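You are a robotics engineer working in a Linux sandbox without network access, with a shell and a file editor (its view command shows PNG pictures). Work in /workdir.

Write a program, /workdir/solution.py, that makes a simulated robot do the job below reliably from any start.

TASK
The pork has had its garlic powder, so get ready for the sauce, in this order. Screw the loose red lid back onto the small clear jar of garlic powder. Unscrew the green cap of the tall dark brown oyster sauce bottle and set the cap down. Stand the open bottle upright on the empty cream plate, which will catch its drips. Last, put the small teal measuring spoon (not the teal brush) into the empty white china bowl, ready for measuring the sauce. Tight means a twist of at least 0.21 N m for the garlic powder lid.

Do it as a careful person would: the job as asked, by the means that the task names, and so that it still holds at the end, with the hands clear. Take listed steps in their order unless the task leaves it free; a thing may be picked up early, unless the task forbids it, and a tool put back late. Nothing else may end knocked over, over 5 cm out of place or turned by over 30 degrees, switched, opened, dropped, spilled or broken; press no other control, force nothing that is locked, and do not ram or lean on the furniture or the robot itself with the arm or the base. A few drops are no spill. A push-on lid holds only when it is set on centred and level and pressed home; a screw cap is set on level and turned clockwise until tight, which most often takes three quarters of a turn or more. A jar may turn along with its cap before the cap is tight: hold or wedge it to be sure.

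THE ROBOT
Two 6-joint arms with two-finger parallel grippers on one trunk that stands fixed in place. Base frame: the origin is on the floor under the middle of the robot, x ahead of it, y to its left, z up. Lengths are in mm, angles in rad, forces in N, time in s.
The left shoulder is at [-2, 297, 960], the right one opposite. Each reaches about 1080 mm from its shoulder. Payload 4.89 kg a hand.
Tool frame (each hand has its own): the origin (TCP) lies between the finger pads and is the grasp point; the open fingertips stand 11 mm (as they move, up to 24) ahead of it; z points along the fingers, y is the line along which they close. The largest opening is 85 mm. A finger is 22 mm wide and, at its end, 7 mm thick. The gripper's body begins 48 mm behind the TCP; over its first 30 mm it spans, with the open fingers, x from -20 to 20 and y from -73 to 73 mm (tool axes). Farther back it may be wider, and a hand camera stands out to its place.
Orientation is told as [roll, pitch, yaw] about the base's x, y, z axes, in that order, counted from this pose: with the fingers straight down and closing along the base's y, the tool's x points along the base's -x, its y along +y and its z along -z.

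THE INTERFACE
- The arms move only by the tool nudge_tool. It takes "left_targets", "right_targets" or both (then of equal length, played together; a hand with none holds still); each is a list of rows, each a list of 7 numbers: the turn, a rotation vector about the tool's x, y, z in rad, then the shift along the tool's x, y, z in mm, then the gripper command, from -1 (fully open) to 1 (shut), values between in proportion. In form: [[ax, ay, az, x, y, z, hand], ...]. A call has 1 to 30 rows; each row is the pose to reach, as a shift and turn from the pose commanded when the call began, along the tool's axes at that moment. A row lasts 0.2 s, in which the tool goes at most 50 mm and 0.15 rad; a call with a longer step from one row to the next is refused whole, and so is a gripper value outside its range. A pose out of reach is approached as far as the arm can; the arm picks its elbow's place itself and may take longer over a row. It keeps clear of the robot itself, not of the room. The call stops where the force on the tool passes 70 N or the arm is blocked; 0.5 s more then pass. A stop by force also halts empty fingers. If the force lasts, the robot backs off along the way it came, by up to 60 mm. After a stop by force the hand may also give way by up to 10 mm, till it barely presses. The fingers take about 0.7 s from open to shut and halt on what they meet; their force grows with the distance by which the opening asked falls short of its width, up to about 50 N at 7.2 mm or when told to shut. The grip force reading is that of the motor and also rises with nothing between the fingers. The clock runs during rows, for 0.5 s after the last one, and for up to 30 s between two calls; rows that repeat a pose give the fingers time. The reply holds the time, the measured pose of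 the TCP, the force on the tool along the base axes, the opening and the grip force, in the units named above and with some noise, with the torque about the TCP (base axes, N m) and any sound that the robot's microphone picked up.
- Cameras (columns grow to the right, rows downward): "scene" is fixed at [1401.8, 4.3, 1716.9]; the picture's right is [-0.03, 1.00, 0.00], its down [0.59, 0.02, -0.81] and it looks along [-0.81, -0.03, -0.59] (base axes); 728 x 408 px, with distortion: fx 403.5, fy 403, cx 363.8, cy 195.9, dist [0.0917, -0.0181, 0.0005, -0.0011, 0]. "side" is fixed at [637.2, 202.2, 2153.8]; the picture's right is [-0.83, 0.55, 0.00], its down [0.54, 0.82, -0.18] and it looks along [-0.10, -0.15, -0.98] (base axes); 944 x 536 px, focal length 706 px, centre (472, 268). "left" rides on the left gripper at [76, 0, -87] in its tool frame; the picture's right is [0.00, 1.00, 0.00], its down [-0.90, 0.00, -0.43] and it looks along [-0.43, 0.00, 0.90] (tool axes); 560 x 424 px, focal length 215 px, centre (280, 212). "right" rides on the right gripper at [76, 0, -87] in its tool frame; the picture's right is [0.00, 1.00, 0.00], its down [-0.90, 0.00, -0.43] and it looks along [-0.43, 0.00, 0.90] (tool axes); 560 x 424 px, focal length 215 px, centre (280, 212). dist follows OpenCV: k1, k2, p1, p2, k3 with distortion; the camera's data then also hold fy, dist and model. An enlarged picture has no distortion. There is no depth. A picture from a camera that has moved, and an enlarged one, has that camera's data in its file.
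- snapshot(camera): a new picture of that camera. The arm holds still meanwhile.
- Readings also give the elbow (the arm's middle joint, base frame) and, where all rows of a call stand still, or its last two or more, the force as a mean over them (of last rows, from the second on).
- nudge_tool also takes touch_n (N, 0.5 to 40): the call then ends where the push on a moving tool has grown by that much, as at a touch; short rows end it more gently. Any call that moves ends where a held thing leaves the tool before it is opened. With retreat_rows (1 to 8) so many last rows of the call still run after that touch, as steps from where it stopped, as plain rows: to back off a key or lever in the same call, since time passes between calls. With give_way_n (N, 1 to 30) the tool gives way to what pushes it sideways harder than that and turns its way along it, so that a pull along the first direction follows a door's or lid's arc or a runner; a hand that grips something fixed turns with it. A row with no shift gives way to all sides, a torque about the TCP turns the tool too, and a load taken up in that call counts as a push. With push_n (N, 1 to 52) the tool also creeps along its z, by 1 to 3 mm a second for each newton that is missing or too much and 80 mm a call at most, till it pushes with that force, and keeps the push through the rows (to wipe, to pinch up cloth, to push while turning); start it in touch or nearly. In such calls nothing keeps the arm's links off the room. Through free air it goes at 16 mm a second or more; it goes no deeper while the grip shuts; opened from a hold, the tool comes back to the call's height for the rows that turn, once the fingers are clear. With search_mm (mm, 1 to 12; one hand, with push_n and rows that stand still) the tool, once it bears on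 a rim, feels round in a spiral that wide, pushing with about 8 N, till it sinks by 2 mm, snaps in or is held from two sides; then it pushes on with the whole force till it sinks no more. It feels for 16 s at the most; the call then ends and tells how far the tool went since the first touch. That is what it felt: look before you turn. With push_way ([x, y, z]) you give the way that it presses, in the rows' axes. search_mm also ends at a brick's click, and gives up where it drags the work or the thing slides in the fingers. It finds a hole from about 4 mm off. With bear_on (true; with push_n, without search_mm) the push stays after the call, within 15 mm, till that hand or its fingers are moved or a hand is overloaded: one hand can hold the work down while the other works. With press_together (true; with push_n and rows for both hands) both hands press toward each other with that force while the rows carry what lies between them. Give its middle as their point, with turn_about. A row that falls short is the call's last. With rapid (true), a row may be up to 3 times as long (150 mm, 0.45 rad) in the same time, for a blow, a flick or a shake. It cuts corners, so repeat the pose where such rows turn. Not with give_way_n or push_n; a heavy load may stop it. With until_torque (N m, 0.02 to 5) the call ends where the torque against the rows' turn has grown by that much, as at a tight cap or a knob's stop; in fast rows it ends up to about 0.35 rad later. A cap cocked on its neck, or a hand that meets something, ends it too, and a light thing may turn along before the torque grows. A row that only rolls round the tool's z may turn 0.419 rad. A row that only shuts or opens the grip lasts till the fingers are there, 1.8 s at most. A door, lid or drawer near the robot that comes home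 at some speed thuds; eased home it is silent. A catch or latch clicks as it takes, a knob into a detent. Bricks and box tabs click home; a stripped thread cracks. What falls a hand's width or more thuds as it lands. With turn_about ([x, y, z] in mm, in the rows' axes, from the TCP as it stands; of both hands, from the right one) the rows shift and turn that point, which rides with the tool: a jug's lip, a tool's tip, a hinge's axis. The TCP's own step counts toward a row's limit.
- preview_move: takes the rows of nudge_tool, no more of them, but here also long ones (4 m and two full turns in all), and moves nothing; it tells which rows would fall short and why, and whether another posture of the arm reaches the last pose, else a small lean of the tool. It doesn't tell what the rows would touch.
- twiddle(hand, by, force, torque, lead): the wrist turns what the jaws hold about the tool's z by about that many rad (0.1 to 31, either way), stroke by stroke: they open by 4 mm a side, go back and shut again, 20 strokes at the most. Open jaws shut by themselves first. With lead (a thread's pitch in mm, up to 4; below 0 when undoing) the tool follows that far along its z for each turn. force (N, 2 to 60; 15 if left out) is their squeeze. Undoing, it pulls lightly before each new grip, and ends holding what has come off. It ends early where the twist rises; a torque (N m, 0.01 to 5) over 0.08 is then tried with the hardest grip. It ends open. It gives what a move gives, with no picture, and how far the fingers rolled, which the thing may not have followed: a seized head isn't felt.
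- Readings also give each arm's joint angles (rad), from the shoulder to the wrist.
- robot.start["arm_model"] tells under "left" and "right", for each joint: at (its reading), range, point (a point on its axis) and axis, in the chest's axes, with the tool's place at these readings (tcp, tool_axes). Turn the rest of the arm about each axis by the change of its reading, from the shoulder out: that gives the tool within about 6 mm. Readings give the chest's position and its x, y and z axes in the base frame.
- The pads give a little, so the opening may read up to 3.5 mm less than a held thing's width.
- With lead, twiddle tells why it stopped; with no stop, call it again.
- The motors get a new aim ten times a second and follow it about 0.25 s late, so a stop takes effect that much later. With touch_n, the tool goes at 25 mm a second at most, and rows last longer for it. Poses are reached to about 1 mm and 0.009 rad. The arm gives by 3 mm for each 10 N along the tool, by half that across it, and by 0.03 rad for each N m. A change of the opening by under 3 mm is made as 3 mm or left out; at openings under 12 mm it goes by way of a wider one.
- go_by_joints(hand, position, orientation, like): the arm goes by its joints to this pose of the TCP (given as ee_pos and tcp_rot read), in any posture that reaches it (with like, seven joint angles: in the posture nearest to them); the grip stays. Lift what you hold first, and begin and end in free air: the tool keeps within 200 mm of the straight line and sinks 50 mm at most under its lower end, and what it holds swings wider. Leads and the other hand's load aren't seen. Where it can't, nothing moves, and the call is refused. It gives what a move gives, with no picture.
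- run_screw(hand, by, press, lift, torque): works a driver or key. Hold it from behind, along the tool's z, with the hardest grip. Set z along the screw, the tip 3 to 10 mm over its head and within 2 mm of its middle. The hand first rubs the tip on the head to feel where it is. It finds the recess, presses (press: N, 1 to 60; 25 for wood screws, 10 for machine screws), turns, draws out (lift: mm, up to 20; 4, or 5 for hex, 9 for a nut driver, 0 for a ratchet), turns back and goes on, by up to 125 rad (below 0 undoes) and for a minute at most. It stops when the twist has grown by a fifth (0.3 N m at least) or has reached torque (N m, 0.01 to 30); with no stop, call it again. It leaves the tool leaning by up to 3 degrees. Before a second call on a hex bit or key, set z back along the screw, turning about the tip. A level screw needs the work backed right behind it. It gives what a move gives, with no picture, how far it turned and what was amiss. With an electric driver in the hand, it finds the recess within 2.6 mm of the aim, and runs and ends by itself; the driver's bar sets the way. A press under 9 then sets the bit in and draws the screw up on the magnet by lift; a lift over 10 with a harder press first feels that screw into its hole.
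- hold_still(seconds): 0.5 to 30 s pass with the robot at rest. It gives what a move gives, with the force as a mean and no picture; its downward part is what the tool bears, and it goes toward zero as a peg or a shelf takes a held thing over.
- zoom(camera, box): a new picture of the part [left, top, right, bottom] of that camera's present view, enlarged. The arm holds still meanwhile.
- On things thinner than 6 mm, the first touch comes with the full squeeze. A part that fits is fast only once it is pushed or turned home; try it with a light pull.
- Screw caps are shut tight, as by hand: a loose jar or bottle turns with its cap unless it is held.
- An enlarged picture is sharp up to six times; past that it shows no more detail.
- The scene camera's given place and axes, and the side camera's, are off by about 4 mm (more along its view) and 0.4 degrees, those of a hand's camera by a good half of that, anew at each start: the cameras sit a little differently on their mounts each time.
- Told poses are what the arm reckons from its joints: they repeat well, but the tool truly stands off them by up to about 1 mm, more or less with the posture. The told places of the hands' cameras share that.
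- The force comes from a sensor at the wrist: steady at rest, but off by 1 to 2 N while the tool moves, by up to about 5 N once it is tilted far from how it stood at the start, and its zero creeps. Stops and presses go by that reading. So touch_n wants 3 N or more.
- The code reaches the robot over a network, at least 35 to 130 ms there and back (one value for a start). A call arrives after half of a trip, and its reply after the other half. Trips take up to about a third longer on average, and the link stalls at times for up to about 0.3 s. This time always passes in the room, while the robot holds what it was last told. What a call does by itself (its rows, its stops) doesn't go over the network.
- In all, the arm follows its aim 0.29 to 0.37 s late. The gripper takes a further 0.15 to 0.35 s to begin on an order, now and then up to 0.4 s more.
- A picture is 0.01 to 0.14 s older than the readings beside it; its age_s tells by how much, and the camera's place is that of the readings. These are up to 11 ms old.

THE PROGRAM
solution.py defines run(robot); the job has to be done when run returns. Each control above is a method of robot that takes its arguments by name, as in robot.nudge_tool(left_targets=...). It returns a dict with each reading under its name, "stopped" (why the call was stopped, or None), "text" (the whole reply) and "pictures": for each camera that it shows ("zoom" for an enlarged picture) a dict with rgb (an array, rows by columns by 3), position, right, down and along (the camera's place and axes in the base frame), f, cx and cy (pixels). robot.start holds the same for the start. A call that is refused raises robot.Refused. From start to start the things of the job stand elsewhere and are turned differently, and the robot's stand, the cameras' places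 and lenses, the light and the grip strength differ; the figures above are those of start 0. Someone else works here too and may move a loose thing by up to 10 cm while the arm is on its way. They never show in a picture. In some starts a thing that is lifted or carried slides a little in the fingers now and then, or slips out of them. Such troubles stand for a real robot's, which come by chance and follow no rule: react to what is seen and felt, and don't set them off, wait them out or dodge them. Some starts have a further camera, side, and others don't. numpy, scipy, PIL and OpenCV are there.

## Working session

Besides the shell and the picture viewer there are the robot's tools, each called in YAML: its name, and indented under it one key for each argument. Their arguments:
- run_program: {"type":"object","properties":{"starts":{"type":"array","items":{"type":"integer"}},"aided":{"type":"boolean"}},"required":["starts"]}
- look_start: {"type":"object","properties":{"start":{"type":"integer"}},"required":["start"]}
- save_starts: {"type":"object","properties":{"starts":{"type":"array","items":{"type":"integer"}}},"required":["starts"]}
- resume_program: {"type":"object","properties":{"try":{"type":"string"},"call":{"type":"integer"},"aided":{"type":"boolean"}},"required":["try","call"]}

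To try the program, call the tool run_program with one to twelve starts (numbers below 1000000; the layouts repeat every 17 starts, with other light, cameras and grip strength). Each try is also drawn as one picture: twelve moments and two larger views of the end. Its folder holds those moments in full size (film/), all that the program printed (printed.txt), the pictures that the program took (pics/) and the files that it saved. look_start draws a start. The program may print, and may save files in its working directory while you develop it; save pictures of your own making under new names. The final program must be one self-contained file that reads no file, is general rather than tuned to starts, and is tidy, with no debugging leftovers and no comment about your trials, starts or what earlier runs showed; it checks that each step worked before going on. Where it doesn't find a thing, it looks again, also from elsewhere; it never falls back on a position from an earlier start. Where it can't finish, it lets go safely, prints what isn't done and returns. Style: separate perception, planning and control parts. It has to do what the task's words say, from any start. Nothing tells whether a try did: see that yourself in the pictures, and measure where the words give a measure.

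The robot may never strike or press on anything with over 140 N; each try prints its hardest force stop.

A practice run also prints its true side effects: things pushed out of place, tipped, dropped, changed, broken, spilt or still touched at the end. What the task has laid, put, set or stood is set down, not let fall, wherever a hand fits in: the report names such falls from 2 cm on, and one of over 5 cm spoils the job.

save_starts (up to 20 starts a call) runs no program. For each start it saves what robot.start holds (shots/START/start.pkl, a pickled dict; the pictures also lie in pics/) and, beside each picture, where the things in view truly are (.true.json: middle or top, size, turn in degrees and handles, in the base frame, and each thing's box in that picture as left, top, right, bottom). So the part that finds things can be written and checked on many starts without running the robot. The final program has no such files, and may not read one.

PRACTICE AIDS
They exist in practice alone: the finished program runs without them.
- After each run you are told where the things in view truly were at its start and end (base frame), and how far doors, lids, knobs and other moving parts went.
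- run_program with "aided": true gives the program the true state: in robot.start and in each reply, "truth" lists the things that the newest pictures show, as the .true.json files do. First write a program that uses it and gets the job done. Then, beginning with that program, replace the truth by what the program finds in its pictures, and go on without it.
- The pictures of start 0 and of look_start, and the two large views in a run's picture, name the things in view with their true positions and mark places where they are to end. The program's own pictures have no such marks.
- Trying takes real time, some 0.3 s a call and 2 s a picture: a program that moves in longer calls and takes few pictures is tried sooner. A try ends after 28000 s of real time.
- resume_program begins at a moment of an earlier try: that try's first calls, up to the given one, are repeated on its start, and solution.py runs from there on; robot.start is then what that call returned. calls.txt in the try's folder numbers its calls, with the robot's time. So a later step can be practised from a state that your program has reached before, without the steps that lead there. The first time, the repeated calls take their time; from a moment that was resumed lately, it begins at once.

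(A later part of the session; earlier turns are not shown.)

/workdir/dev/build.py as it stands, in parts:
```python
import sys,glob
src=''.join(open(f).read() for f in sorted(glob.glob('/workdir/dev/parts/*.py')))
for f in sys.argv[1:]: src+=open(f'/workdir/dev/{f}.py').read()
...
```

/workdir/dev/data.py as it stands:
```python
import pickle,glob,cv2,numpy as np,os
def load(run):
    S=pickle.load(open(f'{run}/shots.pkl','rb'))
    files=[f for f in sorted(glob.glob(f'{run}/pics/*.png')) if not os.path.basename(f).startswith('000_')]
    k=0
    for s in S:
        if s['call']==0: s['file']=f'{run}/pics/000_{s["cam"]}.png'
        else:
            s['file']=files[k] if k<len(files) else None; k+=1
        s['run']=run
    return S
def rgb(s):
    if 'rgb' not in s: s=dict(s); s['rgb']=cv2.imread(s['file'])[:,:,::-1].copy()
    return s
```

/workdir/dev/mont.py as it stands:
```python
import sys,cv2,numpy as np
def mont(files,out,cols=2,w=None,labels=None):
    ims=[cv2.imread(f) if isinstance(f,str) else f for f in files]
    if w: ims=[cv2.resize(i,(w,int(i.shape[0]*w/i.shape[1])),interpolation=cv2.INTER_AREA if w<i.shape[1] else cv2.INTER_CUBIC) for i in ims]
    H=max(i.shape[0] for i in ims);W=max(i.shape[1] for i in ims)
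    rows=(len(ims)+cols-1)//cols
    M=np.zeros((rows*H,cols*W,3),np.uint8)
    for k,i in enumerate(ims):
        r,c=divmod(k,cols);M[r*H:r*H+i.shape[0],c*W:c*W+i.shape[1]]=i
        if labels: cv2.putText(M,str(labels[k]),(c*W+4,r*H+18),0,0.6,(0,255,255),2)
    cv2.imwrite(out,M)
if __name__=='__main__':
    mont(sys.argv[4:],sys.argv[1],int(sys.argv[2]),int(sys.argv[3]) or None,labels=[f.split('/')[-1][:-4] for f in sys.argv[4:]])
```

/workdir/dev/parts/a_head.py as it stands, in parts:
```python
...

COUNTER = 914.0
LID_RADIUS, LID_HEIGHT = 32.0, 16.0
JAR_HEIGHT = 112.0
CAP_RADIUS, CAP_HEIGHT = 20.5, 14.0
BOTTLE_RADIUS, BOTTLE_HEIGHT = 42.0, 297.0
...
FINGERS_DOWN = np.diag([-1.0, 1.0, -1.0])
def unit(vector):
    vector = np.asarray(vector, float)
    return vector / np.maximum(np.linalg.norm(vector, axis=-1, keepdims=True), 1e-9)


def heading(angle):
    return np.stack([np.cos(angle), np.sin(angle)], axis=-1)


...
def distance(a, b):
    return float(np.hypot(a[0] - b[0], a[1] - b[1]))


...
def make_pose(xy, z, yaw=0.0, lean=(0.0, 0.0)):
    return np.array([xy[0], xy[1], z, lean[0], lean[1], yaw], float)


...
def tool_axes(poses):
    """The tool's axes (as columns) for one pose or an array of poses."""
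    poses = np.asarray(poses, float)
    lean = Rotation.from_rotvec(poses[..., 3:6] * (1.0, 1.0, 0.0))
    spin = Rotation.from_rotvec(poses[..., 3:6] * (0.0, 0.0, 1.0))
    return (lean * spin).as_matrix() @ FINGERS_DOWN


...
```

View /workdir/view/m.png

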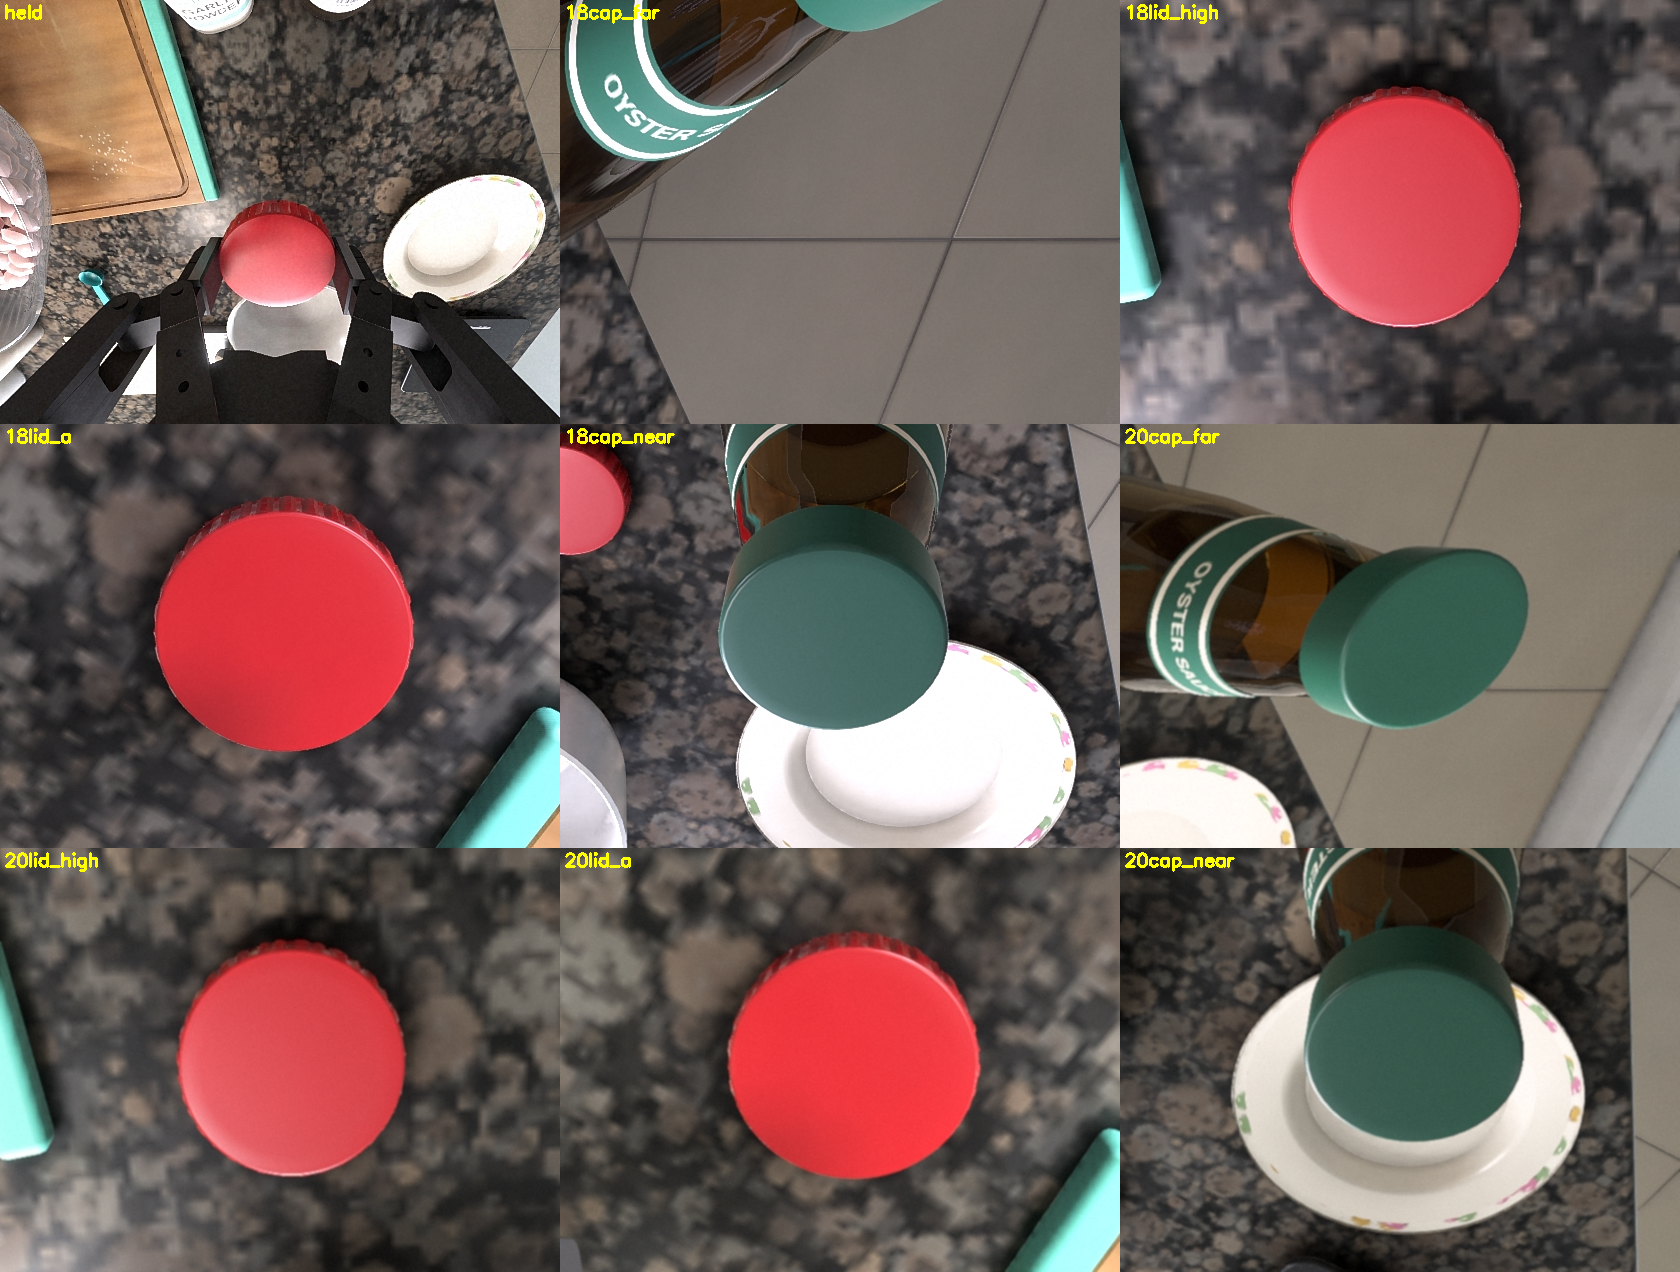

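```bash
cd /workdir; cat shots/3/pics/000_scene.json | head -c 900; echo; cat runs/012_start18/pics/*zoom.json | head -c 900; echo; python3 - <<'E'
import sys; sys.path.insert(0,'dev')
from data import *
S=load('runs/012_start18')
for s in S[:9]: print({k:(v if k not in('truth','readings') else '..') for k,v in s.items() if k not in('hash','file','run')})
T=S[-1]['truth']
for k,v in T.items(): print(k,v['centre'],v['size'],v.get('foot_top_z'))
E
```

```text
{"position": [1170.7, -442.5, 1869.9], "right": [0.5874, 0.8093, 0.0], "down": [0.6198, -0.4499, -0.643], "along": [-0.5204, 0.3777, -0.7659], "f": 335.3, "cx": 363.8, "cy": 195.9, "fy": 334.9, "dist": [0.0917, -0.0181, 0.0005, -0.0011, 0], "model": "radial", "age_s": 0.043}
{"position": [513.7, -131.1, 1396.3], "right": [-0.0011, 1.0, 0.0021], "down": [0.9016, 0.0002, 0.4326], "along": [0.4326, 0.0024, -0.9016], "f": 799.0, "cx": -478.4, "cy": 786.2, "age_s": 0.023}{"position": [513.8, -131.1, 1396.1], "right": [-0.0009, 1.0, 0.002], "down": [0.9017, -0.0, 0.4325], "along": [0.4325, 0.0023, -0.9017], "f": 893.7, "cx": 240.6, "cy": 879.4, "age_s": 0.04}{"position": [534.0, -58.4, 1286.5], "right": [0.0266, 0.9996, -0.0002], "down": [0.9033, -0.024, 0.4284], "along": [0.4282, -0.0116, -0.9036], "f": 1268.7, "cx": 282.9, "cy": 518.2, "age_s": 0.035}{"position": [671.5, -17.0, 1115.8], "right": [0.5788, -0.8155, -0.0043], "down": [-0.7349, -0.5239, 0.4305], "along": [-0.3533, -0.2461, -0.9025], "f": 793.7, "cx": 283.7, "cy": 269.1, "age_s": 0.03}{"position": [538.1, -87.8, 1116.3], "right": [-0.3626, 0.9319, -0.0012], "down": [0.839, 0.327, 0.4348], "along": [0
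{'position': array([1039.1,  270. , 1930. ]), 'right': array([-0.5208,  0.8537,  0.    ]), 'down': array([ 0.6946,  0.4238, -0.5813]), 'along': array([-0.4962, -0.3027, -0.8137]), 'f': 483.6, 'cx': 363.8, 'cy': 195.9, 'fy': 482.9, 'dist': array([ 0.0917, -0.0181,  0.0005, -0.0011,  0.    ]), 'model': 'radial', 'age_s': 0.066, 'tag': 'start', 'call': 0, 'cam': 'scene', 'src': 'scene', 'truth': '..', 'readings': '..'}
{'position': array([ 276.3, -163.1, 1405.5]), 'right': array([-0.001 ,  1.    ,  0.0028]), 'down': array([ 9.015e-01, -3.000e-04,  4.328e-01]), 'along': array([ 0.4328,  0.0029, -0.9015]), 'f': 215.4, 'cx': 280.0, 'cy': 212.0, 'age_s': 0.028, 'tag': 'start', 'call': 0, 'cam': 'right', 'src': 'right', 'truth': '..', 'readings': '..'}
{'position': array([ 302.7,   89.4, 1444.4]), 'right': array([-0.0032,  1.    ,  0.0025]), 'down': array([0.9032, 0.0018, 0.429 ]), 'along': array([ 0.429 ,  0.0037, -0.9032]), 'f': 215.4, 'cx': 280.0, 'cy': 212.0, 'age_s': 0.051, 'tag': 'start', 'call': 0, 'cam': 'left', 'src': 'left', 'truth': '..', 'readings': '..'}
{'position': array([ 530.2, -234. , 2080.8]), 'right': array([0.9647, 0.2633, 0.    ]), 'down': array([ 0.2556, -0.9369, -0.2386]), 'along': array([-0.0628,  0.2302, -0.9711]), 'f': 736.3, 'cx': 472.0, 'cy': 268.0, 'age_s': 0.102, 'tag': 'start', 'call': 0, 'cam': 'side', 'src': 'side', 'truth': '..', 'readings': '..'}
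{'position': array([ 325.1,  329. , 1416.4]), 'right': array([-2.9e-03,  1.0e+00, -7.0e-04]), 'down': array([0.9035, 0.0029, 0.4285]), 'along': array([ 4.285e-01,  6.000e-04, -9.035e-01]), 'f': 215.4, 'cx': 280.0, 'cy': 212.0, 'age_s': 0.045, 'tag': 'park', 'call': 2, 'cam': 'left', 'src': 'left', 'truth': '..', 'readings': '..'}
{'position': array([ 514. , -131.1, 1396.2]), 'right': array([-0.0016,  1.    ,  0.0018]), 'down': array([9.022e-01, 7.000e-04, 4.314e-01]), 'along': array([ 0.4314,  0.0023, -0.9022]), 'f': 215.4, 'cx': 280.0, 'cy': 212.0, 'age_s': 0.044, 'tag': 'survey', 'call': 4, 'cam': 'right', 'src': 'right', 'truth': '..', 'readings': '..'}
{'position': array([1039.1,  270. , 1930. ]), 'right': array([-0.5208,  0.8537,  0.    ]), 'down': array([ 0.6946,  0.4238, -0.5813]), 'along': array([-0.4962, -0.3027, -0.8137]), 'f': 483.6, 'cx': 363.8, 'cy': 195.9, 'fy': 482.9, 'dist': array([ 0.0917, -0.0181,  0.0005, -0.0011,  0.    ]), 'model': 'radial', 'age_s': 0.088, 'tag': 'survey', 'call': 5, 'cam': 'scene', 'src': 'scene', 'truth': '..', 'readings': '..'}
{'position': array([ 513.7, -131.1, 1396.3]), 'right': array([-0.0011,  1.    ,  0.0021]), 'down': array([9.016e-01, 2.000e-04, 4.326e-01]), 'along': array([ 0.4326,  0.0024, -0.9016]), 'f': 799.0, 'cx': -478.4, 'cy': 786.2, 'age_s': 0.023, 'tag': 'cap_far', 'call': 6, 'cam': 'zoom', 'src': 'right', 'truth': '..', 'readings': '..'}
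{'position': array([ 513.8, -131.1, 1396.1]), 'right': array([-9.e-04,  1.e+00,  2.e-03]), 'down': array([ 0.9017, -0.    ,  0.4325]), 'along': array([ 0.4325,  0.0023, -0.9017]), 'f': 893.7, 'cx': 240.6, 'cy': 879.4, 'age_s': 0.04, 'tag': 'jar_far', 'call': 7, 'cam': 'zoom', 'src': 'right', 'truth': '..', 'readings': '..'}
garlic powder jar [435.0, -115.0, 970.0] [66.0, 66.0, 112.0] [914.0, 1026.0]
oyster sauce bottle [432.0, 15.0, 1061.0] [84.0, 84.0, 294.0] [914.0, 1208.0]
flowered plate [700.0, 180.0, 926.0] [200.0, 200.0, 24.0] [914.0, 938.0]
teal measuring spoon [788.0, -177.0, 917.0] [130.0, 31.0, 14.0] [904.0, 930.0]
white bowl [775.0, -40.0, 957.0] [164.0, 160.0, 87.0] [914.0, 1001.0]
oyster sauce cap [432.0, 15.0, 1204.0] [41.0, 41.0, 14.0] [1197.0, 1211.0]
garlic powder lid [610.0, -60.0, 922.0] [64.0, 64.0, 16.0] [914.0, 930.0]
frosted glass bowl [574.0, -380.0, 992.0] [338.0, 333.0, 125.0] [930.0, 1055.0]
cutting board [516.0, -372.0, 922.0] [442.0, 300.0, 17.0] [914.0, 931.0]
egg roll [980.0, -28.0, 932.0] [110.0, 32.0, 28.0] [915.0, 948.0]
steel tray [980.0, -70.0, 923.0] [300.0, 220.0, 18.0] [914.0, 932.0]
kitchen scale [950.0, 270.0, 923.0] [170.0, 220.0, 18.0] [914.0, 932.0]Traceback (most recent call last):
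  File "<stdin>", line 6, in <module>
KeyError: 'size'
```

```bash
cd /workdir
cat > dev/parts/b_see.py <<'E'

# ======================================================================================
# Perception
# ======================================================================================

def redness(rgb):
    return rgb[..., 0] - np.maximum(rgb[..., 1], rgb[..., 2]) - 0.3 * (rgb[..., 1] + 0.0)


def greenness(rgb):
    return rgb[..., 1] - rgb[..., 0]


def whiteness(rgb):
    return rgb.min(axis=-1)


class View:
    """A picture with its camera."""

    def __init__(self, picture):
        self.rgb = np.asarray(picture["rgb"], np.float32)[..., :3]
        self.position = np.array(picture["position"], float)
        self.axes = Rotation.from_matrix(np.stack([picture[k] for k in ("right", "down", "along")], axis=1)).as_matrix()
        self.focal = np.array([picture["f"], picture.get("fy") or picture["f"]], float)
        self.centre = np.array([picture["cx"], picture["cy"]], float) - 0.5
        self.lens = np.zeros(5) if picture.get("dist") is None else np.array(picture["dist"], float)
        self.hidden = np.zeros(self.rgb.shape[:2], np.uint8)
        self.tints = {}

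    def project(self, points):
        local = (np.asarray(points, float) - self.position) @ self.axes
        x, y = np.moveaxis(local[..., :2] / np.maximum(local[..., 2:], 1.0), -1, 0)
        r2 = np.minimum(x * x + y * y, 3.0)
        k1, k2, p1, p2, k3 = self.lens[:5]
        gain = 1 + r2 * (k1 + r2 * (k2 + r2 * k3))
        bent = np.stack([x * gain + 2 * p1 * x * y + p2 * (r2 + 2 * x * x),
                         y * gain + p1 * (r2 + 2 * y * y) + 2 * p2 * x * y], axis=-1)
        return bent * self.focal + self.centre

    def scale(self, point):
        return self.focal[0] / max((point - self.position) @ self.axes[:, 2], 1.0)

    def tint(self, colour):
        if colour not in self.tints:
            self.tints[colour] = np.where(self.hidden, np.nan, colour(self.rgb)).astype(np.float32)
        return self.tints[colour]

    def sample(self, colour, pixels):
        pixels = np.clip(pixels, -9, 9999).astype(np.float32)
        return cv2.remap(self.tint(colour), pixels[..., 0], pixels[..., 1], cv2.INTER_LINEAR,
                         borderMode=cv2.BORDER_CONSTANT, borderValue=np.nan)
E
python3 - <<'E'
import sys; sys.path.insert(0,'/workdir/dev')
from data import *
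import glob
src=''.join(open(f).read() for f in sorted(glob.glob('/workdir/dev/parts/[ab]*.py'))); exec(src)
# colours of things
def col(v,P):
    p=v.project(np.array(P,float)); x,y=int(p[0]),int(p[1])
    if 2<x<v.rgb.shape[1]-2 and 2<y<v.rgb.shape[0]-2: return v.rgb[y-1:y+2,x-1:x+2].mean((0,1)).astype(int).tolist()
for r in sorted(glob.glob('/workdir/runs/012_*')):
    S=load(r); T=S[-1]['truth']
    for s in S:
        if s['tag']=='survey':
            v=View(rgb(s)); 
            print(r[-2:],s['cam'][0],'med',np.median(v.rgb.reshape(-1,3),0).astype(int).tolist(),*[f"{k} {col(v,T[n]['centre'])}".replace(' ','') for k,n in dict(lid='garlic powder lid',cap='oyster sauce cap',jar='garlic powder jar',pl='flowered plate',bo='white bowl').items()])
for k,v in T.items(): print(k,v['centre'],v.get('size'),v.get('foot_top_z'))
E
```

```text
17 r med [115, 105, 92] lid[216,62,68] cap[49,95,80] jar[187,171,139] pl[255,255,254] bo[250,251,248]
17 s med [109, 110, 106] lid[74,98,116] cap[59,79,91] jar[149,147,149] pl[131,133,139] bo[211,208,206]
18 r med [122, 112, 106] lid[196,55,66] capNone jar[163,145,128] pl[254,253,255] bo[240,235,248]
18 s med [91, 83, 74] lid[173,41,47] cap[41,70,60] jar[204,194,183] pl[224,218,209] bo[211,209,209]
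19 r med [127, 113, 96] lid[223,75,81] cap[57,96,78] jar[228,203,169] pl[254,249,233] bo[250,245,242]
19 s med [112, 103, 92] lid[180,41,48] cap[39,78,67] jar[191,181,164] pl[232,229,223] bo[221,227,236]
20 r med [113, 103, 91] lid[197,60,66] cap[55,96,81] jar[214,195,167] pl[251,243,234] bo[218,216,215]
20 s med [117, 106, 92] lid[178,42,47] cap[41,81,67] jar[178,166,149] pl[233,228,217] bo[221,220,218]
21 r med [102, 95, 84] lid[195,53,61] cap[35,67,56] jar[153,139,119] pl[224,216,207] bo[239,238,239]
21 s med [100, 101, 96] lid[184,42,50] cap[43,64,52] jar[203,199,186] pl[213,212,202] bo[229,237,239]
22 r med [110, 102, 90] lid[203,55,58] cap[42,80,68] jar[174,152,122] pl[236,227,216] bo[242,233,224]
22 s med [106, 110, 108] lid[178,38,45] cap[37,76,69] jar[214,214,207] pl[208,212,209] bo[212,214,212]
23 r med [94, 82, 70] lid[196,48,50] cap[45,78,64] jar[147,127,102] pl[217,206,193] bo[221,210,199]
23 s med [102, 99, 88] lid[182,42,46] cap[37,76,65] jar[166,164,154] pl[210,216,208] bo[214,219,213]
24 r med [120, 98, 80] lid[218,64,66] cap[66,101,83] jar[225,187,151] pl[254,239,224] bo[222,202,189]
24 s med [116, 118, 115] lid[162,39,43] cap[49,84,71] jar[186,175,158] pl[213,210,196] bo[179,178,172]
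25 r med [108, 99, 88] lid[199,62,66] cap[49,92,79] jar[164,145,116] pl[253,251,243] bo[225,222,215]
25 s med [90, 84, 73] lid[166,41,46] cap[39,76,64] jar[198,190,179] pl[225,222,210] bo[217,212,205]
garlic powder jar [540.0, -65.0, 970.0] [66.0, 66.0, 112.0] [914.0, 1026.0]
oyster sauce bottle [496.0, 53.0, 1061.0] [84.0, 84.0, 294.0] [914.0, 1208.0]
flowered plate [750.0, 180.0, 926.0] [200.0, 200.0, 24.0] [914.0, 938.0]
teal measuring spoon [809.0, -388.0, 917.0] [130.0, 31.0, 14.0] [904.0, 930.0]
white bowl [825.0, -40.0, 957.0] [164.0, 160.0, 87.0] [914.0, 1001.0]
oyster sauce cap [496.0, 53.0, 1204.0] [41.0, 41.0, 14.0] [1197.0, 1211.0]
garlic powder lid [660.0, -60.0, 922.0] [64.0, 64.0, 16.0] [914.0, 930.0]
frosted glass bowl [624.0, -380.0, 992.0] [338.0, 333.0, 125.0] [930.0, 1055.0]
cutting board [566.0, -372.0, 922.0] [442.0, 300.0, 17.0] [914.0, 931.0]
egg roll [1030.0, -163.0, 932.0] [110.0, 32.0, 28.0] [915.0, 948.0]
steel tray [1030.0, -70.0, 923.0] [300.0, 220.0, 18.0] [914.0, 932.0]
kitchen scale [1000.0, 270.0, 923.0] [170.0, 220.0, 18.0] [914.0, 932.0]
egg roll wrapper [1045.0, -356.0, 918.0] None None
teal pastry brush [909.0, -511.0, 976.0] [82.0, 28.0, 118.0] [916.0, 1037.0]
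brush cup [925.0, -505.0, 952.0] [72.0, 70.0, 75.0] [914.0, 989.0]
carrot piece [703.0, -549.0, 933.0] [20.0, 9.0, 7.0] [930.0, 937.0]
big fluted bowl [789.0, -697.0, 968.0] [302.0, 297.0, 107.0] [914.0, 1021.0]
```

```bash
cd /workdir; cat > dev/parts/b_see.py <<'E'

# ======================================================================================
# Perception
# ======================================================================================

def redness(rgb):
    return rgb[..., 0] - 1.3 * rgb[..., 1]


def greenness(rgb):
    return rgb[..., 1] - rgb[..., 0]


def whiteness(rgb):
    return rgb.min(axis=-1)


class Look:
    """How a thing shows: a colour that falls by some contrast at the outline of a stack of rings."""

    def __init__(self, colour, contrast, inside, rings, squareness=2.0, foot=COUNTER):
        self.colour, self.contrast, self.inside, self.foot = colour, contrast, inside, foot
        self.top, self.radius = rings[0]
        self.round = squareness == 2.0
        around = heading(np.arange(96) * np.pi / 48)
        around /= np.sum(np.abs(around) ** squareness, axis=1, keepdims=True) ** (1 / squareness)
        self.points = np.concatenate([np.c_[radius * around, np.full(96, z)] for z, radius in rings])


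LOOKS = {
    "lid": Look(redness, 45, (45, 255), [(16, 31.0), (14.5, 31.8), (0, 31.8)]),
    "cap": Look(greenness, 15, (12, 75), [(14, 19.5), (13, 20.5), (0, 20.5)], foot=COUNTER + BOTTLE_HEIGHT - CAP_HEIGHT),
    "jar": Look(whiteness, 40, (60, 255), [(112, 29.5), (92, 33.0), (3, 33.0)], squareness=3.6),
    "plate": Look(whiteness, 45, (110, 255), [(24, 100.0), (0, 60.0)]),
    "bowl": Look(whiteness, 45, (100, 255), [(87, 81.0), (55, 73.0), (30, 60.0), (0, 35.0)]),
}


class View:
    """A picture with its camera."""

    def __init__(self, picture):
        self.rgb = np.asarray(picture["rgb"], np.float32)[..., :3]
        self.position = np.array(picture["position"], float)
        self.axes = np.stack([picture[name] for name in ("right", "down", "along")], axis=1).astype(float)
        self.focal = np.array([picture["f"], picture.get("fy") or picture["f"]], float)
        self.centre = np.array([picture["cx"], picture["cy"]], float) - 0.5
        self.lens = np.zeros(5) if picture.get("dist") is None else np.array(picture["dist"], float)
        self.hidden = np.zeros(self.rgb.shape[:2], np.uint8)
        self.tints = {}

    def project(self, points, mount=None):
        """Pixels of points; mount is a further shift and small turn of the camera in its own axes."""
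        local = (np.asarray(points, float) - self.position) @ self.axes
        if mount is not None:
            local = local - mount[:3]
            local = local - np.cross(mount[3:], local)
        flat = local[..., :2] / np.maximum(local[..., 2:], 1.0)
        if self.lens.any():
            x, y = flat[..., 0], flat[..., 1]
            r2 = np.minimum(x * x + y * y, 3.0)
            k1, k2, p1, p2, k3 = self.lens[:5]
            gain = 1 + r2 * (k1 + r2 * (k2 + r2 * k3))
            flat = np.stack([x * gain + 2 * p1 * x * y + p2 * (r2 + 2 * x * x),
                             y * gain + p1 * (r2 + 2 * y * y) + 2 * p2 * x * y], axis=-1)
        return flat * self.focal + self.centre

    def scale(self, point):
        """Pixels per mm at a point."""
        return self.focal[0] / max((point - self.position) @ self.axes[:, 2], 1.0)

    def sample(self, colour, pixels):
        """A colour's strength at a table of pixels; nan where the picture does not show them."""
        if colour not in self.tints:
            self.tints[colour] = np.where(self.hidden, np.nan, colour(self.rgb)).astype(np.float32)
        pixels = np.clip(pixels, -9, 9999).astype(np.float32)
        return cv2.remap(self.tints[colour], pixels[..., 0], pixels[..., 1], cv2.INTER_LINEAR,
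                         borderMode=cv2.BORDER_CONSTANT, borderValue=np.nan)

    def from_above(self, colour, grid, z):
        """A colour's strength over a grid of places at one height."""
        return self.sample(colour, self.project(np.dstack([grid, np.full(grid.shape[:2], z)])))


def placed(points, pose):
    """A thing's own points in the base frame; its pose is told like a tool's, by its foot."""
    return pose[:3] + points @ (tool_axes(pose) @ FINGERS_DOWN).T


class Trace:
    """The edges that one view shows near a thing's expected outline."""

    COUNT = 90

    def __init__(self, view, look, pose, reach):
        self.view, self.scale = view, view.scale(placed(np.array([0.0, 0.0, look.top]), pose))
        self.points, self.normals = self.outline(look, pose)
        pixels = view.project(placed(self.points, pose))
        step = max(0.4, 0.12 * self.scale)
        half = int(max(reach * self.scale, 2.0) / step) + 6
        offsets = step * np.arange(-half, half + 1)
        lines = pixels[:, None] + offsets[None, :, None] * self.normals[:, None]
        along = 1.5 * step * self.normals[:, None, ::-1] * (1, -1)
        profile = np.mean([view.sample(look.colour, lines + side * along) for side in (-1, 0, 1)], axis=0)
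        self.visible = np.isfinite(profile[:, half - 6:half + 7]).all(axis=1)
        fall = -ndimage.gaussian_filter1d(profile, 2.0, axis=1, order=1, truncate=2.5)
        fall = np.nan_to_num(fall)[:, 5:-5] * (1 - 0.4 * (offsets[5:-5] / offsets[-1]) ** 2)
        rows, peak = np.arange(self.COUNT), np.argmax(fall[:, 1:-1], axis=1) + 1
        before, top, after = (fall[rows, peak + side] for side in (-1, 0, 1))
        between = np.clip(0.5 * (before - after) / np.minimum(before - 2 * top + after, -1e-6), -1, 1)
        self.edges = pixels + (offsets[peak + 5] + step * between)[:, None] * self.normals
        self.found = self.visible & (np.nan_to_num(profile[rows, peak] - profile[rows, peak + 10]) > look.contrast)

    def outline(self, look, pose):
        """Evenly spaced points of the thing that lie on its outline, with outward directions."""
        pixels = self.view.project(placed(look.points, pose))
        hull = cv2.convexHull(pixels.astype(np.float32), returnPoints=False)[:, 0]
        hull = np.r_[hull, hull[0]]
        sides = np.diff(pixels[hull], axis=0)
        ends = np.r_[0.0, np.cumsum(np.linalg.norm(sides, axis=1) + 1e-9)]
        marks = (np.arange(self.COUNT) + 0.5) * ends[-1] / self.COUNT
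        points = np.stack([np.interp(marks, ends, look.points[hull, axis]) for axis in range(3)], axis=1)
        return points, unit(sides[np.searchsorted(ends, marks) - 1, ::-1] * (1, -1))

    def misfit(self, pose, mount=None):
        """How far each found edge lies off the outline, in units of what is to be expected."""
        pixels = self.view.project(placed(self.points[self.found], pose), mount)
        off = np.sum((self.edges[self.found] - pixels) * self.normals[self.found], axis=1)
        return off / (0.35 + 0.15 * self.scale)


def softened(misfit):
    """Residuals whose squares grow only slowly, so that stray edges count little."""
    return np.sign(misfit) * np.sqrt(np.log1p(misfit ** 2))


class Fit:
    """A thing's pose as fitted to its outline in one view."""

    def __init__(self, view, look, guess, reach, freedom=None):
        if freedom is None:
            freedom = np.array([100.0, 100.0, 0.0, 0.0, 0.0, 0.0 if look.round else 3.0])
        self.pose, free = guess.copy(), freedom > 0
        for share in (1.0, 0.6, 0.3, 0.15):
            self.trace = Trace(view, look, self.pose, max(reach * share, 1.2))
            if self.trace.found.sum() < 12:
                break
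            slack = max(1.0, 0.25 * reach * share * self.trace.scale / (0.35 + 0.15 * self.trace.scale))
            self.pose[free] = optimize.least_squares(
                self.residuals, self.pose[free], args=(guess, freedom, slack if share > 0.2 else 1.0),
                x_scale=np.array([1, 1, 1, 0.03, 0.03, 0.1])[free], ftol=1e-4, max_nfev=15).x
        agreeing = np.sum(np.abs(self.trace.misfit(self.pose)) < 2.5)
        self.support = agreeing / Trace.COUNT
        self.seen = self.trace.visible.mean()
        face = placed(look.points[:96:4] * np.array([0.3, 0.55, 0.8])[:, None, None] ** (1, 1, 0), self.pose)
        colours = view.sample(look.colour, view.project(face))
        low, high = look.inside
        if np.sum((colours > low) & (colours < high)) < 0.6 * np.isfinite(colours).sum():
            self.support = 0.0

    def residuals(self, values, guess, freedom, slack):
        pose, free = self.pose.copy(), freedom > 0
        pose[free] = values
        return np.r_[softened(self.trace.misfit(pose) / slack), (values - guess[free]) / freedom[free]]


def place_grid(low, high, step):
    return np.stack(np.meshgrid(np.arange(low[0], high[0], step), np.arange(low[1], high[1], step),
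                                indexing="ij"), axis=-1)


def peaks(scores, grid, spacing, count):
    """The places of a map's highest separate peaks."""
    cells = np.argwhere((scores == ndimage.maximum_filter(scores, spacing)) & (scores > 0))
    cells = cells[np.argsort(-scores[tuple(cells.T)])[:count]]
    return [grid[tuple(cell)] for cell in cells]


def ring_scores(view, look, grid, step):
    """For each place, how much of a ring of the thing's size shows its colour's fall."""
    colour = view.from_above(look.colour, grid, look.foot + look.top)
    fitting = (colour > look.inside[0]) & (colour < look.inside[1])
    scores = np.zeros(colour.shape)
    for direction in heading(np.arange(20) * np.pi / 10):
        inner, outer = (tuple(np.round(-direction * (look.radius + gap) / step).astype(int)) for gap in (-7, 9))
        fall = np.roll(colour, inner, (0, 1)) - np.roll(colour, outer, (0, 1))
        scores += np.roll(fitting, inner, (0, 1)) * np.clip(np.nan_to_num(fall) / look.contrast, 0, 1.0) / 20
    return ndimage.gaussian_filter(scores, 1.0)


def fit_anew(view, look, xy, reach):
    """The best fit near a place, for a thing whose turn is not known."""
    yaws = [0.0] if look.round else [0.0, np.pi / 6, np.pi / 3]
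    return max((Fit(view, look, make_pose(xy, look.foot, yaw), reach) for yaw in yaws), key=lambda fit: fit.support)


def candidates(look, views, low=WORK_AREA[0], high=WORK_AREA[1], count=5):
    """Places that the views agree may hold a thing, as (support, xy), the best first."""
    step, margin = 4.0, look.radius + 12
    grid = place_grid(np.subtract(low, margin), np.add(high, margin), step)
    inside = np.all((grid >= low) & (grid <= high), axis=-1)
    scores = sum(ring_scores(view, look, grid, step) ** 2 for view in views) * inside
    found = []
    for xy in peaks(scores, grid, 9, count):
        fits = [fit for fit in (fit_anew(view, look, xy, 12.0) for view in views)
                if fit.support > 0.3 and distance(fit.pose, xy) < 18]
        if fits:
            weights = [(fit.support * fit.trace.scale) ** 2 for fit in fits]
            found.append((sum(fit.support ** 2 for fit in fits),
                          np.average([fit.pose[:2] for fit in fits], axis=0, weights=weights)))
    return sorted(found, key=lambda candidate: -candidate[0])

E
python3 - <<'E'
p='/workdir/dev/parts/a_head.py'; s=open(p).read()
s=s.replace("COUNTER = 914.0\n","COUNTER = 914.0\nWORK_AREA = ((300.0, -620.0), (1100.0, 420.0))\n")
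open(p,'w').write(s)
E
cat > dev/env.py <<'E'
import sys,glob,time,pickle,json; sys.path.insert(0,'/workdir/dev')
from data import *
from mont import mont
exec(''.join(open(f).read() for f in sorted(glob.glob('/workdir/dev/parts/*.py'))))
TN={'jar':'garlic powder jar','lid':'garlic powder lid','bottle':'oyster sauce bottle','cap':'oyster sauce cap','plate':'flowered plate','bowl':'white bowl','spoon':'teal measuring spoon','pork bowl':'frosted glass bowl','brush':'teal pastry brush','cup':'brush cup'}
RUNS=sorted(glob.glob('/workdir/runs/012_*')+glob.glob('/workdir/runs/013_*'))
np.set_printoptions(precision=2,suppress=True,linewidth=170)
def draw(fit):
    im=np.ascontiguousarray(fit.trace.view.rgb[...,::-1].astype(np.uint8)); t=fit.trace
    for p,e,f in zip(t.view.project(placed(t.points,fit.pose)),t.edges,t.found):
        cv2.circle(im,tuple(int(c*16) for c in p),16,(255,0,0),-1,shift=4)
        if f: cv2.circle(im,tuple(int(c*16) for c in e),16,(0,255,255),-1,shift=4)
    return im
E
cat > dev/t_coarse.py <<'E'
from env import *
for r in RUNS:
    S=load(r); T=S[-1]['truth']
    V=[View(rgb(s)) for s in S if (s['tag'] in('survey','park')) or (s['tag']=='start' and s['cam'] in('left','right'))]
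    t=time.time(); out=[]
    for k,look in LOOKS.items():
        c=candidates(look,V); tr=np.array(T[TN[k]]['centre'][:2])
        out.append(k+' '+' '.join(f'{s:.2f}@{distance(p,tr):.0f}' for s,p in c[:3]))
    print(r[-2:],' | '.join(out),f'{time.time()-t:.1f}s')
E
cd dev; python3 t_coarse.py
```

```text
17 lid 2.00@4 | cap 2.39@1 0.16@233 0.13@283 | jar 0.41@300 0.27@360 | plate 3.00@4 0.15@597 0.14@406 | bowl 0.93@4 0.24@250 0.21@205 4.9s
18 lid 3.58@4 | cap 3.02@4 0.22@424 0.22@196 | jar 1.96@1 0.45@411 | plate 3.64@5 0.13@585 0.10@597 | bowl 1.49@8 0.27@210 0.12@344 4.5s
19 lid 2.98@1 | cap 1.97@1 0.21@463 0.18@472 | jar 2.30@2 0.12@224 | plate 3.21@2 0.22@579 0.22@404 | bowl 0.89@2 0.33@218 4.3s
20 lid 3.00@5 0.11@554 | cap 3.13@1 0.13@77 0.12@460 | jar 2.77@1 0.25@341 0.10@574 | plate 3.68@2 0.13@407 0.13@592 | bowl 1.03@4 0.25@246 0.24@212 3.1s
21 lid 3.20@5 | cap 3.17@1 0.35@106 0.28@495 | jar 1.77@4 0.23@449 0.22@580 | plate 3.62@1 0.11@413 0.10@330 | bowl 0.93@7 0.27@251 0.25@209 2.9s
22 lid 3.00@1 | cap 3.72@2 0.16@102 | jar 2.23@2 0.25@436 0.13@551 | plate 3.39@2 0.12@409 0.10@607 | bowl 0.80@5 0.32@207 0.14@341 3.3s
23 lid 2.73@2 | cap 2.25@1 0.59@492 0.17@222 | jar 2.04@2 0.37@395 0.12@35 | plate 3.54@4 0.15@588 0.13@419 | bowl 0.61@6 0.28@201 3.2s
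24 lid 2.51@4 | cap 1.82@7 0.16@573 | jar 1.70@6 0.19@472 0.18@393 | plate 2.48@7 | bowl 0.69@9 0.22@276 3.8s
25 lid 3.25@3 | cap 3.63@3 0.49@393 0.16@409 | jar 1.54@4 0.29@376 | plate 3.60@6 0.21@399 | bowl 0.72@5 0.25@259 0.22@216 3.8s
```

```bash
cd /workdir/dev; cat > t_tune.py <<'E'
from env import *
from scipy.sparse import lil_matrix
# bundle: shape params + per-run mount + per-run poses
def mk(name,p):
    if name=='lid': return Look(redness,45,(45,255),[(p[0],p[1]),(p[0]-1.5,p[2]),(0,p[3])])
    if name=='cap': return Look(greenness,15,(12,75),[(p[0],p[1]),(p[0]-1,p[2]),(p[3],p[2])],foot=1197)
    if name=='jar': return Look(whiteness,40,(60,255),[(112,p[0]),(p[1],p[2]),(3,p[2])],squareness=p[3])
    if name=='plate': return Look(whiteness,45,(110,255),[(p[0],p[1]),(0,60.)])
    if name=='bowl': return Look(whiteness,45,(100,255),[(87,p[0]),(60,p[1]),(30,p[2]),(0,p[3])])
P0=dict(lid=[16,31,31.8,31.8],cap=[14,19.5,20.5,0.],jar=[29.5,92,33,3.6],plate=[24,100.],bowl=[81,75,60,35.])
TAGS=dict(lid=['lid_high','lid_a','lid_b'],cap=['cap_near','cap_far'],jar=['jar_near','jar_far'],plate=['plate','survey'],bowl=['bowl','survey','lid_wide'])
D={r:load(r) for r in RUNS}
V={(r,k):[View(rgb(s)) for s in D[r] if s['tag'] in TAGS[k] and s['src']=='right'] for r in RUNS for k in P0}
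def truth(r,k): return np.array(D[r][-1]['truth'][TN[k]]['centre'][:2])
def remount(v,m):
    import copy; w=copy.copy(v); w.position=v.position+v.axes@m[:3]; w.axes=v.axes@Rotation.from_rotvec(m[3:]).as_matrix(); return w
if __name__=='__main__':
  M={r:np.zeros(6) for r in RUNS}; P={k:np.array(v,float) for k,v in P0.items()}
  pose={}
  for r in RUNS:
    for k in P: 
        pose[r,k]=make_pose(truth(r,k),mk(k,P[k]).foot,0)
        if k=='jar': pose[r,k][5]=np.radians(D[r][-1]['truth'][TN[k]]['yaw'])
  for it,reach in enumerate([5,3,2,1.5]):
    tr={}
    for r in RUNS:
        for k in P:
            look=mk(k,P[k]); tr[r,k]=[]
            for v in V[r,k]:
                t=Trace(remount(v,M[r]),look,pose[r,k],reach*(2 if k in('bowl','plate') else 1)); t.view=v
                # remember as mix of two nearest model points
                d=np.linalg.norm(t.points[:,None]-look.points[None],axis=2); t.idx=d.argmin(1); t.ok=d.min(1)<look.radius*0.045; t.found&=t.ok; t.rest=t.points-look.points[t.idx]
                tr[r,k].append(t)
    keys=list(P); n=[len(P[k]) for k in keys]
    def unpack(x):
        i=0;p={};m={};q={}
        for k in keys: p[k]=x[i:i+len(P[k])]; i+=len(P[k])
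        for r in RUNS:
            m[r]=x[i:i+6]*[1,1,1,.002,.002,.002]; i+=6
            for k in keys: q[r,k]=pose[r,k].copy(); q[r,k][[0,1,5]]=x[i:i+3]; i+=3
        return p,m,q
    x0=np.concatenate([P[k] for k in keys]+[np.r_[M[r]/[1,1,1,.002,.002,.002],np.concatenate([pose[r,k][[0,1,5]] for k in keys])] for r in RUNS])
    def res(x,rep=False):
        p,m,q=unpack(x); L={k:mk(k,p[k]) for k in keys}; out=[]
        for r in RUNS:
            for k in keys:
                for t in tr[r,k]:
                    t.points=L[k].points[t.idx]+t.rest; out.append(softened(t.misfit(q[r,k],m[r])/(3 if it==0 else 1))*0.4)
                out.append((q[r,k][:2]-truth(r,k))/0.7); out.append([(q[r,k][5]-pose[r,k][5])*(1 if k=='jar' else 1000)])
            out.append(m[r]/[3,3,3,.004,.004,.004])
        for k in keys: out.append((p[k]-P0[k])/8)
        return np.concatenate(out)
    x=optimize.least_squares(res,x0,max_nfev=6,x_scale='jac').x
    P,M,pose=unpack(x); print(it,P)
  for r in RUNS: print(r[-2:],'mount',M[r][:3],np.degrees(M[r][3:]),*[f'{k}{pose[r,k][:2]-truth(r,k)}' for k in P])
  for k in P: print(k,[ (round(np.mean([np.median(np.abs(tr[r,k][i].misfit(pose[r,k],M[r]))) for r in RUNS if tr[r,k][i].found.sum()>5]),2), round(np.mean([tr[r,k][i].found.mean() for r in RUNS]),2)) for i in range(len(TAGS[k]))])
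  pickle.dump((P,M,pose),open('tuned.pkl','wb'))
E
time python3 t_tune.py
```

```text
0 {'lid': array([17.47, 31.09, 31.97, 30.9 ]), 'cap': array([15.02, 19.24, 20.24,  0.67]), 'jar': array([26.98, 82.68, 32.9 ,  3.14]), 'plate': array([ 20.19, 100.25]), 'bowl': array([81.93, 71.34, 67.54, 41.96])}
1 {'lid': array([17.13, 31.02, 32.05, 30.44]), 'cap': array([14.89, 19.39, 20.37,  0.62]), 'jar': array([26.34, 83.97, 32.98,  3.16]), 'plate': array([ 20.07, 100.3 ]), 'bowl': array([81.98, 73.09, 68.08, 41.93])}
2 {'lid': array([16.8 , 31.  , 32.04, 30.06]), 'cap': array([14.62, 19.41, 20.38,  0.35]), 'jar': array([26.1 , 83.56, 33.01,  3.17]), 'plate': array([ 19.89, 100.28]), 'bowl': array([81.9 , 74.01, 68.18, 42.02])}
3 {'lid': array([16.59, 31.  , 32.04, 29.09]), 'cap': array([14.47, 19.41, 20.38,  0.22]), 'jar': array([26.06, 83.45, 33.  ,  3.17]), 'plate': array([ 19.7 , 100.29]), 'bowl': array([81.86, 74.73, 68.25, 42.14])}
17 mount [-1.31  1.38 -2.18] [ 0.27 -0.1   0.04] lid[ 0.06 -0.14] cap[0.14 0.17] jar[-0.03 -0.08] plate[-0.57  0.17] bowl[-0.54 -0.3 ]
18 mount [0.61 0.54 2.96] [ 0.06 -0.09  0.1 ] lid[0.54 0.07] cap[-0.05 -0.05] jar[0.01 0.06] plate[0.57 0.35] bowl[-0.12 -0.43]
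19 mount [1.97 1.02 1.83] [-0.01 -0.01  0.  ] lid[ 0.16 -0.07] cap[-0.19 -0.08] jar[-0.11 -0.05] plate[-0.04  0.25] bowl[-0.04 -0.25]
20 mount [-2.5  -0.14 -3.43] [ 0.01 -0.14 -0.01] lid[ 0.02 -0.97] cap[-0.22 -0.86] jar[-0.15 -0.91] plate[-0.58 -0.34] bowl[-0.6  -1.04]
21 mount [ 1.29 -2.79  2.88] [ 0.1  -0.09  0.01] lid[0.55 0.11] cap[0.31 0.23] jar[0.18 0.41] plate[0.59 0.8 ] bowl[ 0.02 -0.27]
22 mount [-1.5   0.45  1.28] [-0.08  0.26 -0.24] lid[ 0.9  -0.33] cap[ 0.74 -0.05] jar[ 0.73 -0.08] plate[0.48 0.28] bowl[ 0.4  -0.42]
23 mount [ 1.38 -0.69  0.28] [0.03 0.1  0.04] lid[-0.36 -0.08] cap[-0.19 -0.1 ] jar[-0.35  0.03] plate[-0.57  0.15] bowl[-0.46 -0.03]
24 mount [ 1.7  -0.48 -4.51] [-0.04  0.31 -0.04] lid[-0.7   0.33] cap[-0.35  0.5 ] jar[-1.09  0.35] plate[-0.93  0.17] bowl[-1.15 -0.26]
25 mount [-0.5  -0.55  2.72] [-0.06 -0.2   0.06] lid[-0.66  1.47] cap[-1.4   1.17] jar[-0.95  1.46] plate[-0.83  1.53] bowl[-0.47  1.44]
lid [(np.float64(0.34), np.float64(1.0)), (np.float64(0.88), np.float64(0.92)), (np.float64(0.51), np.float64(0.94))]
cap [(np.float64(0.31), np.float64(0.69)), (np.float64(0.41), np.float64(0.82))]
jar [(np.float64(0.31), np.float64(0.84)), (np.float64(0.23), np.float64(0.97))]
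plate [(np.float64(0.38), np.float64(0.96)), (np.float64(0.39), np.float64(0.77))]
bowl [(np.float64(0.45), np.float64(0.56)), (np.float64(0.61), np.float64(0.28)), (np.float64(0.6), np.float64(0.8))]
real	1m21.400s
user	1m26.276s
sys	0m1.003s
```

```bash
cd /workdir/dev; cat > t_show.py <<'E'
from t_tune import *
P,M,pose=pickle.load(open('tuned.pkl','rb'))
ims=[]
for r,k,i in [(RUNS[1],'lid',1),(RUNS[3],'lid',1),(RUNS[1],'jar',0),(RUNS[4],'jar',0),(RUNS[1],'bowl',0),(RUNS[1],'cap',0)]:
    f=Fit(remount(V[r,k][i],M[r]),mk(k,P[k]),pose[r,k],4); ims.append(draw(f)); print(k,f.support,f.pose-pose[r,k])
mont(ims,'../view/m.png',3,560)
E
python3 t_show.py
```

```text
lid 0.8444444444444444 [-0.06 -0.04  0.    0.    0.    0.  ]
lid 0.8333333333333334 [-0.1  -0.07  0.    0.    0.    0.  ]
jar 1.0 [-0.05 -0.09  0.    0.    0.    0.  ]
jar 0.8888888888888888 [ 0.03  0.04  0.    0.    0.   -0.  ]
bowl 0.6111111111111112 [ 0.41 -0.15  0.    0.    0.    0.  ]
cap 0.12222222222222222 [0. 0. 0. 0. 0. 0.]
```

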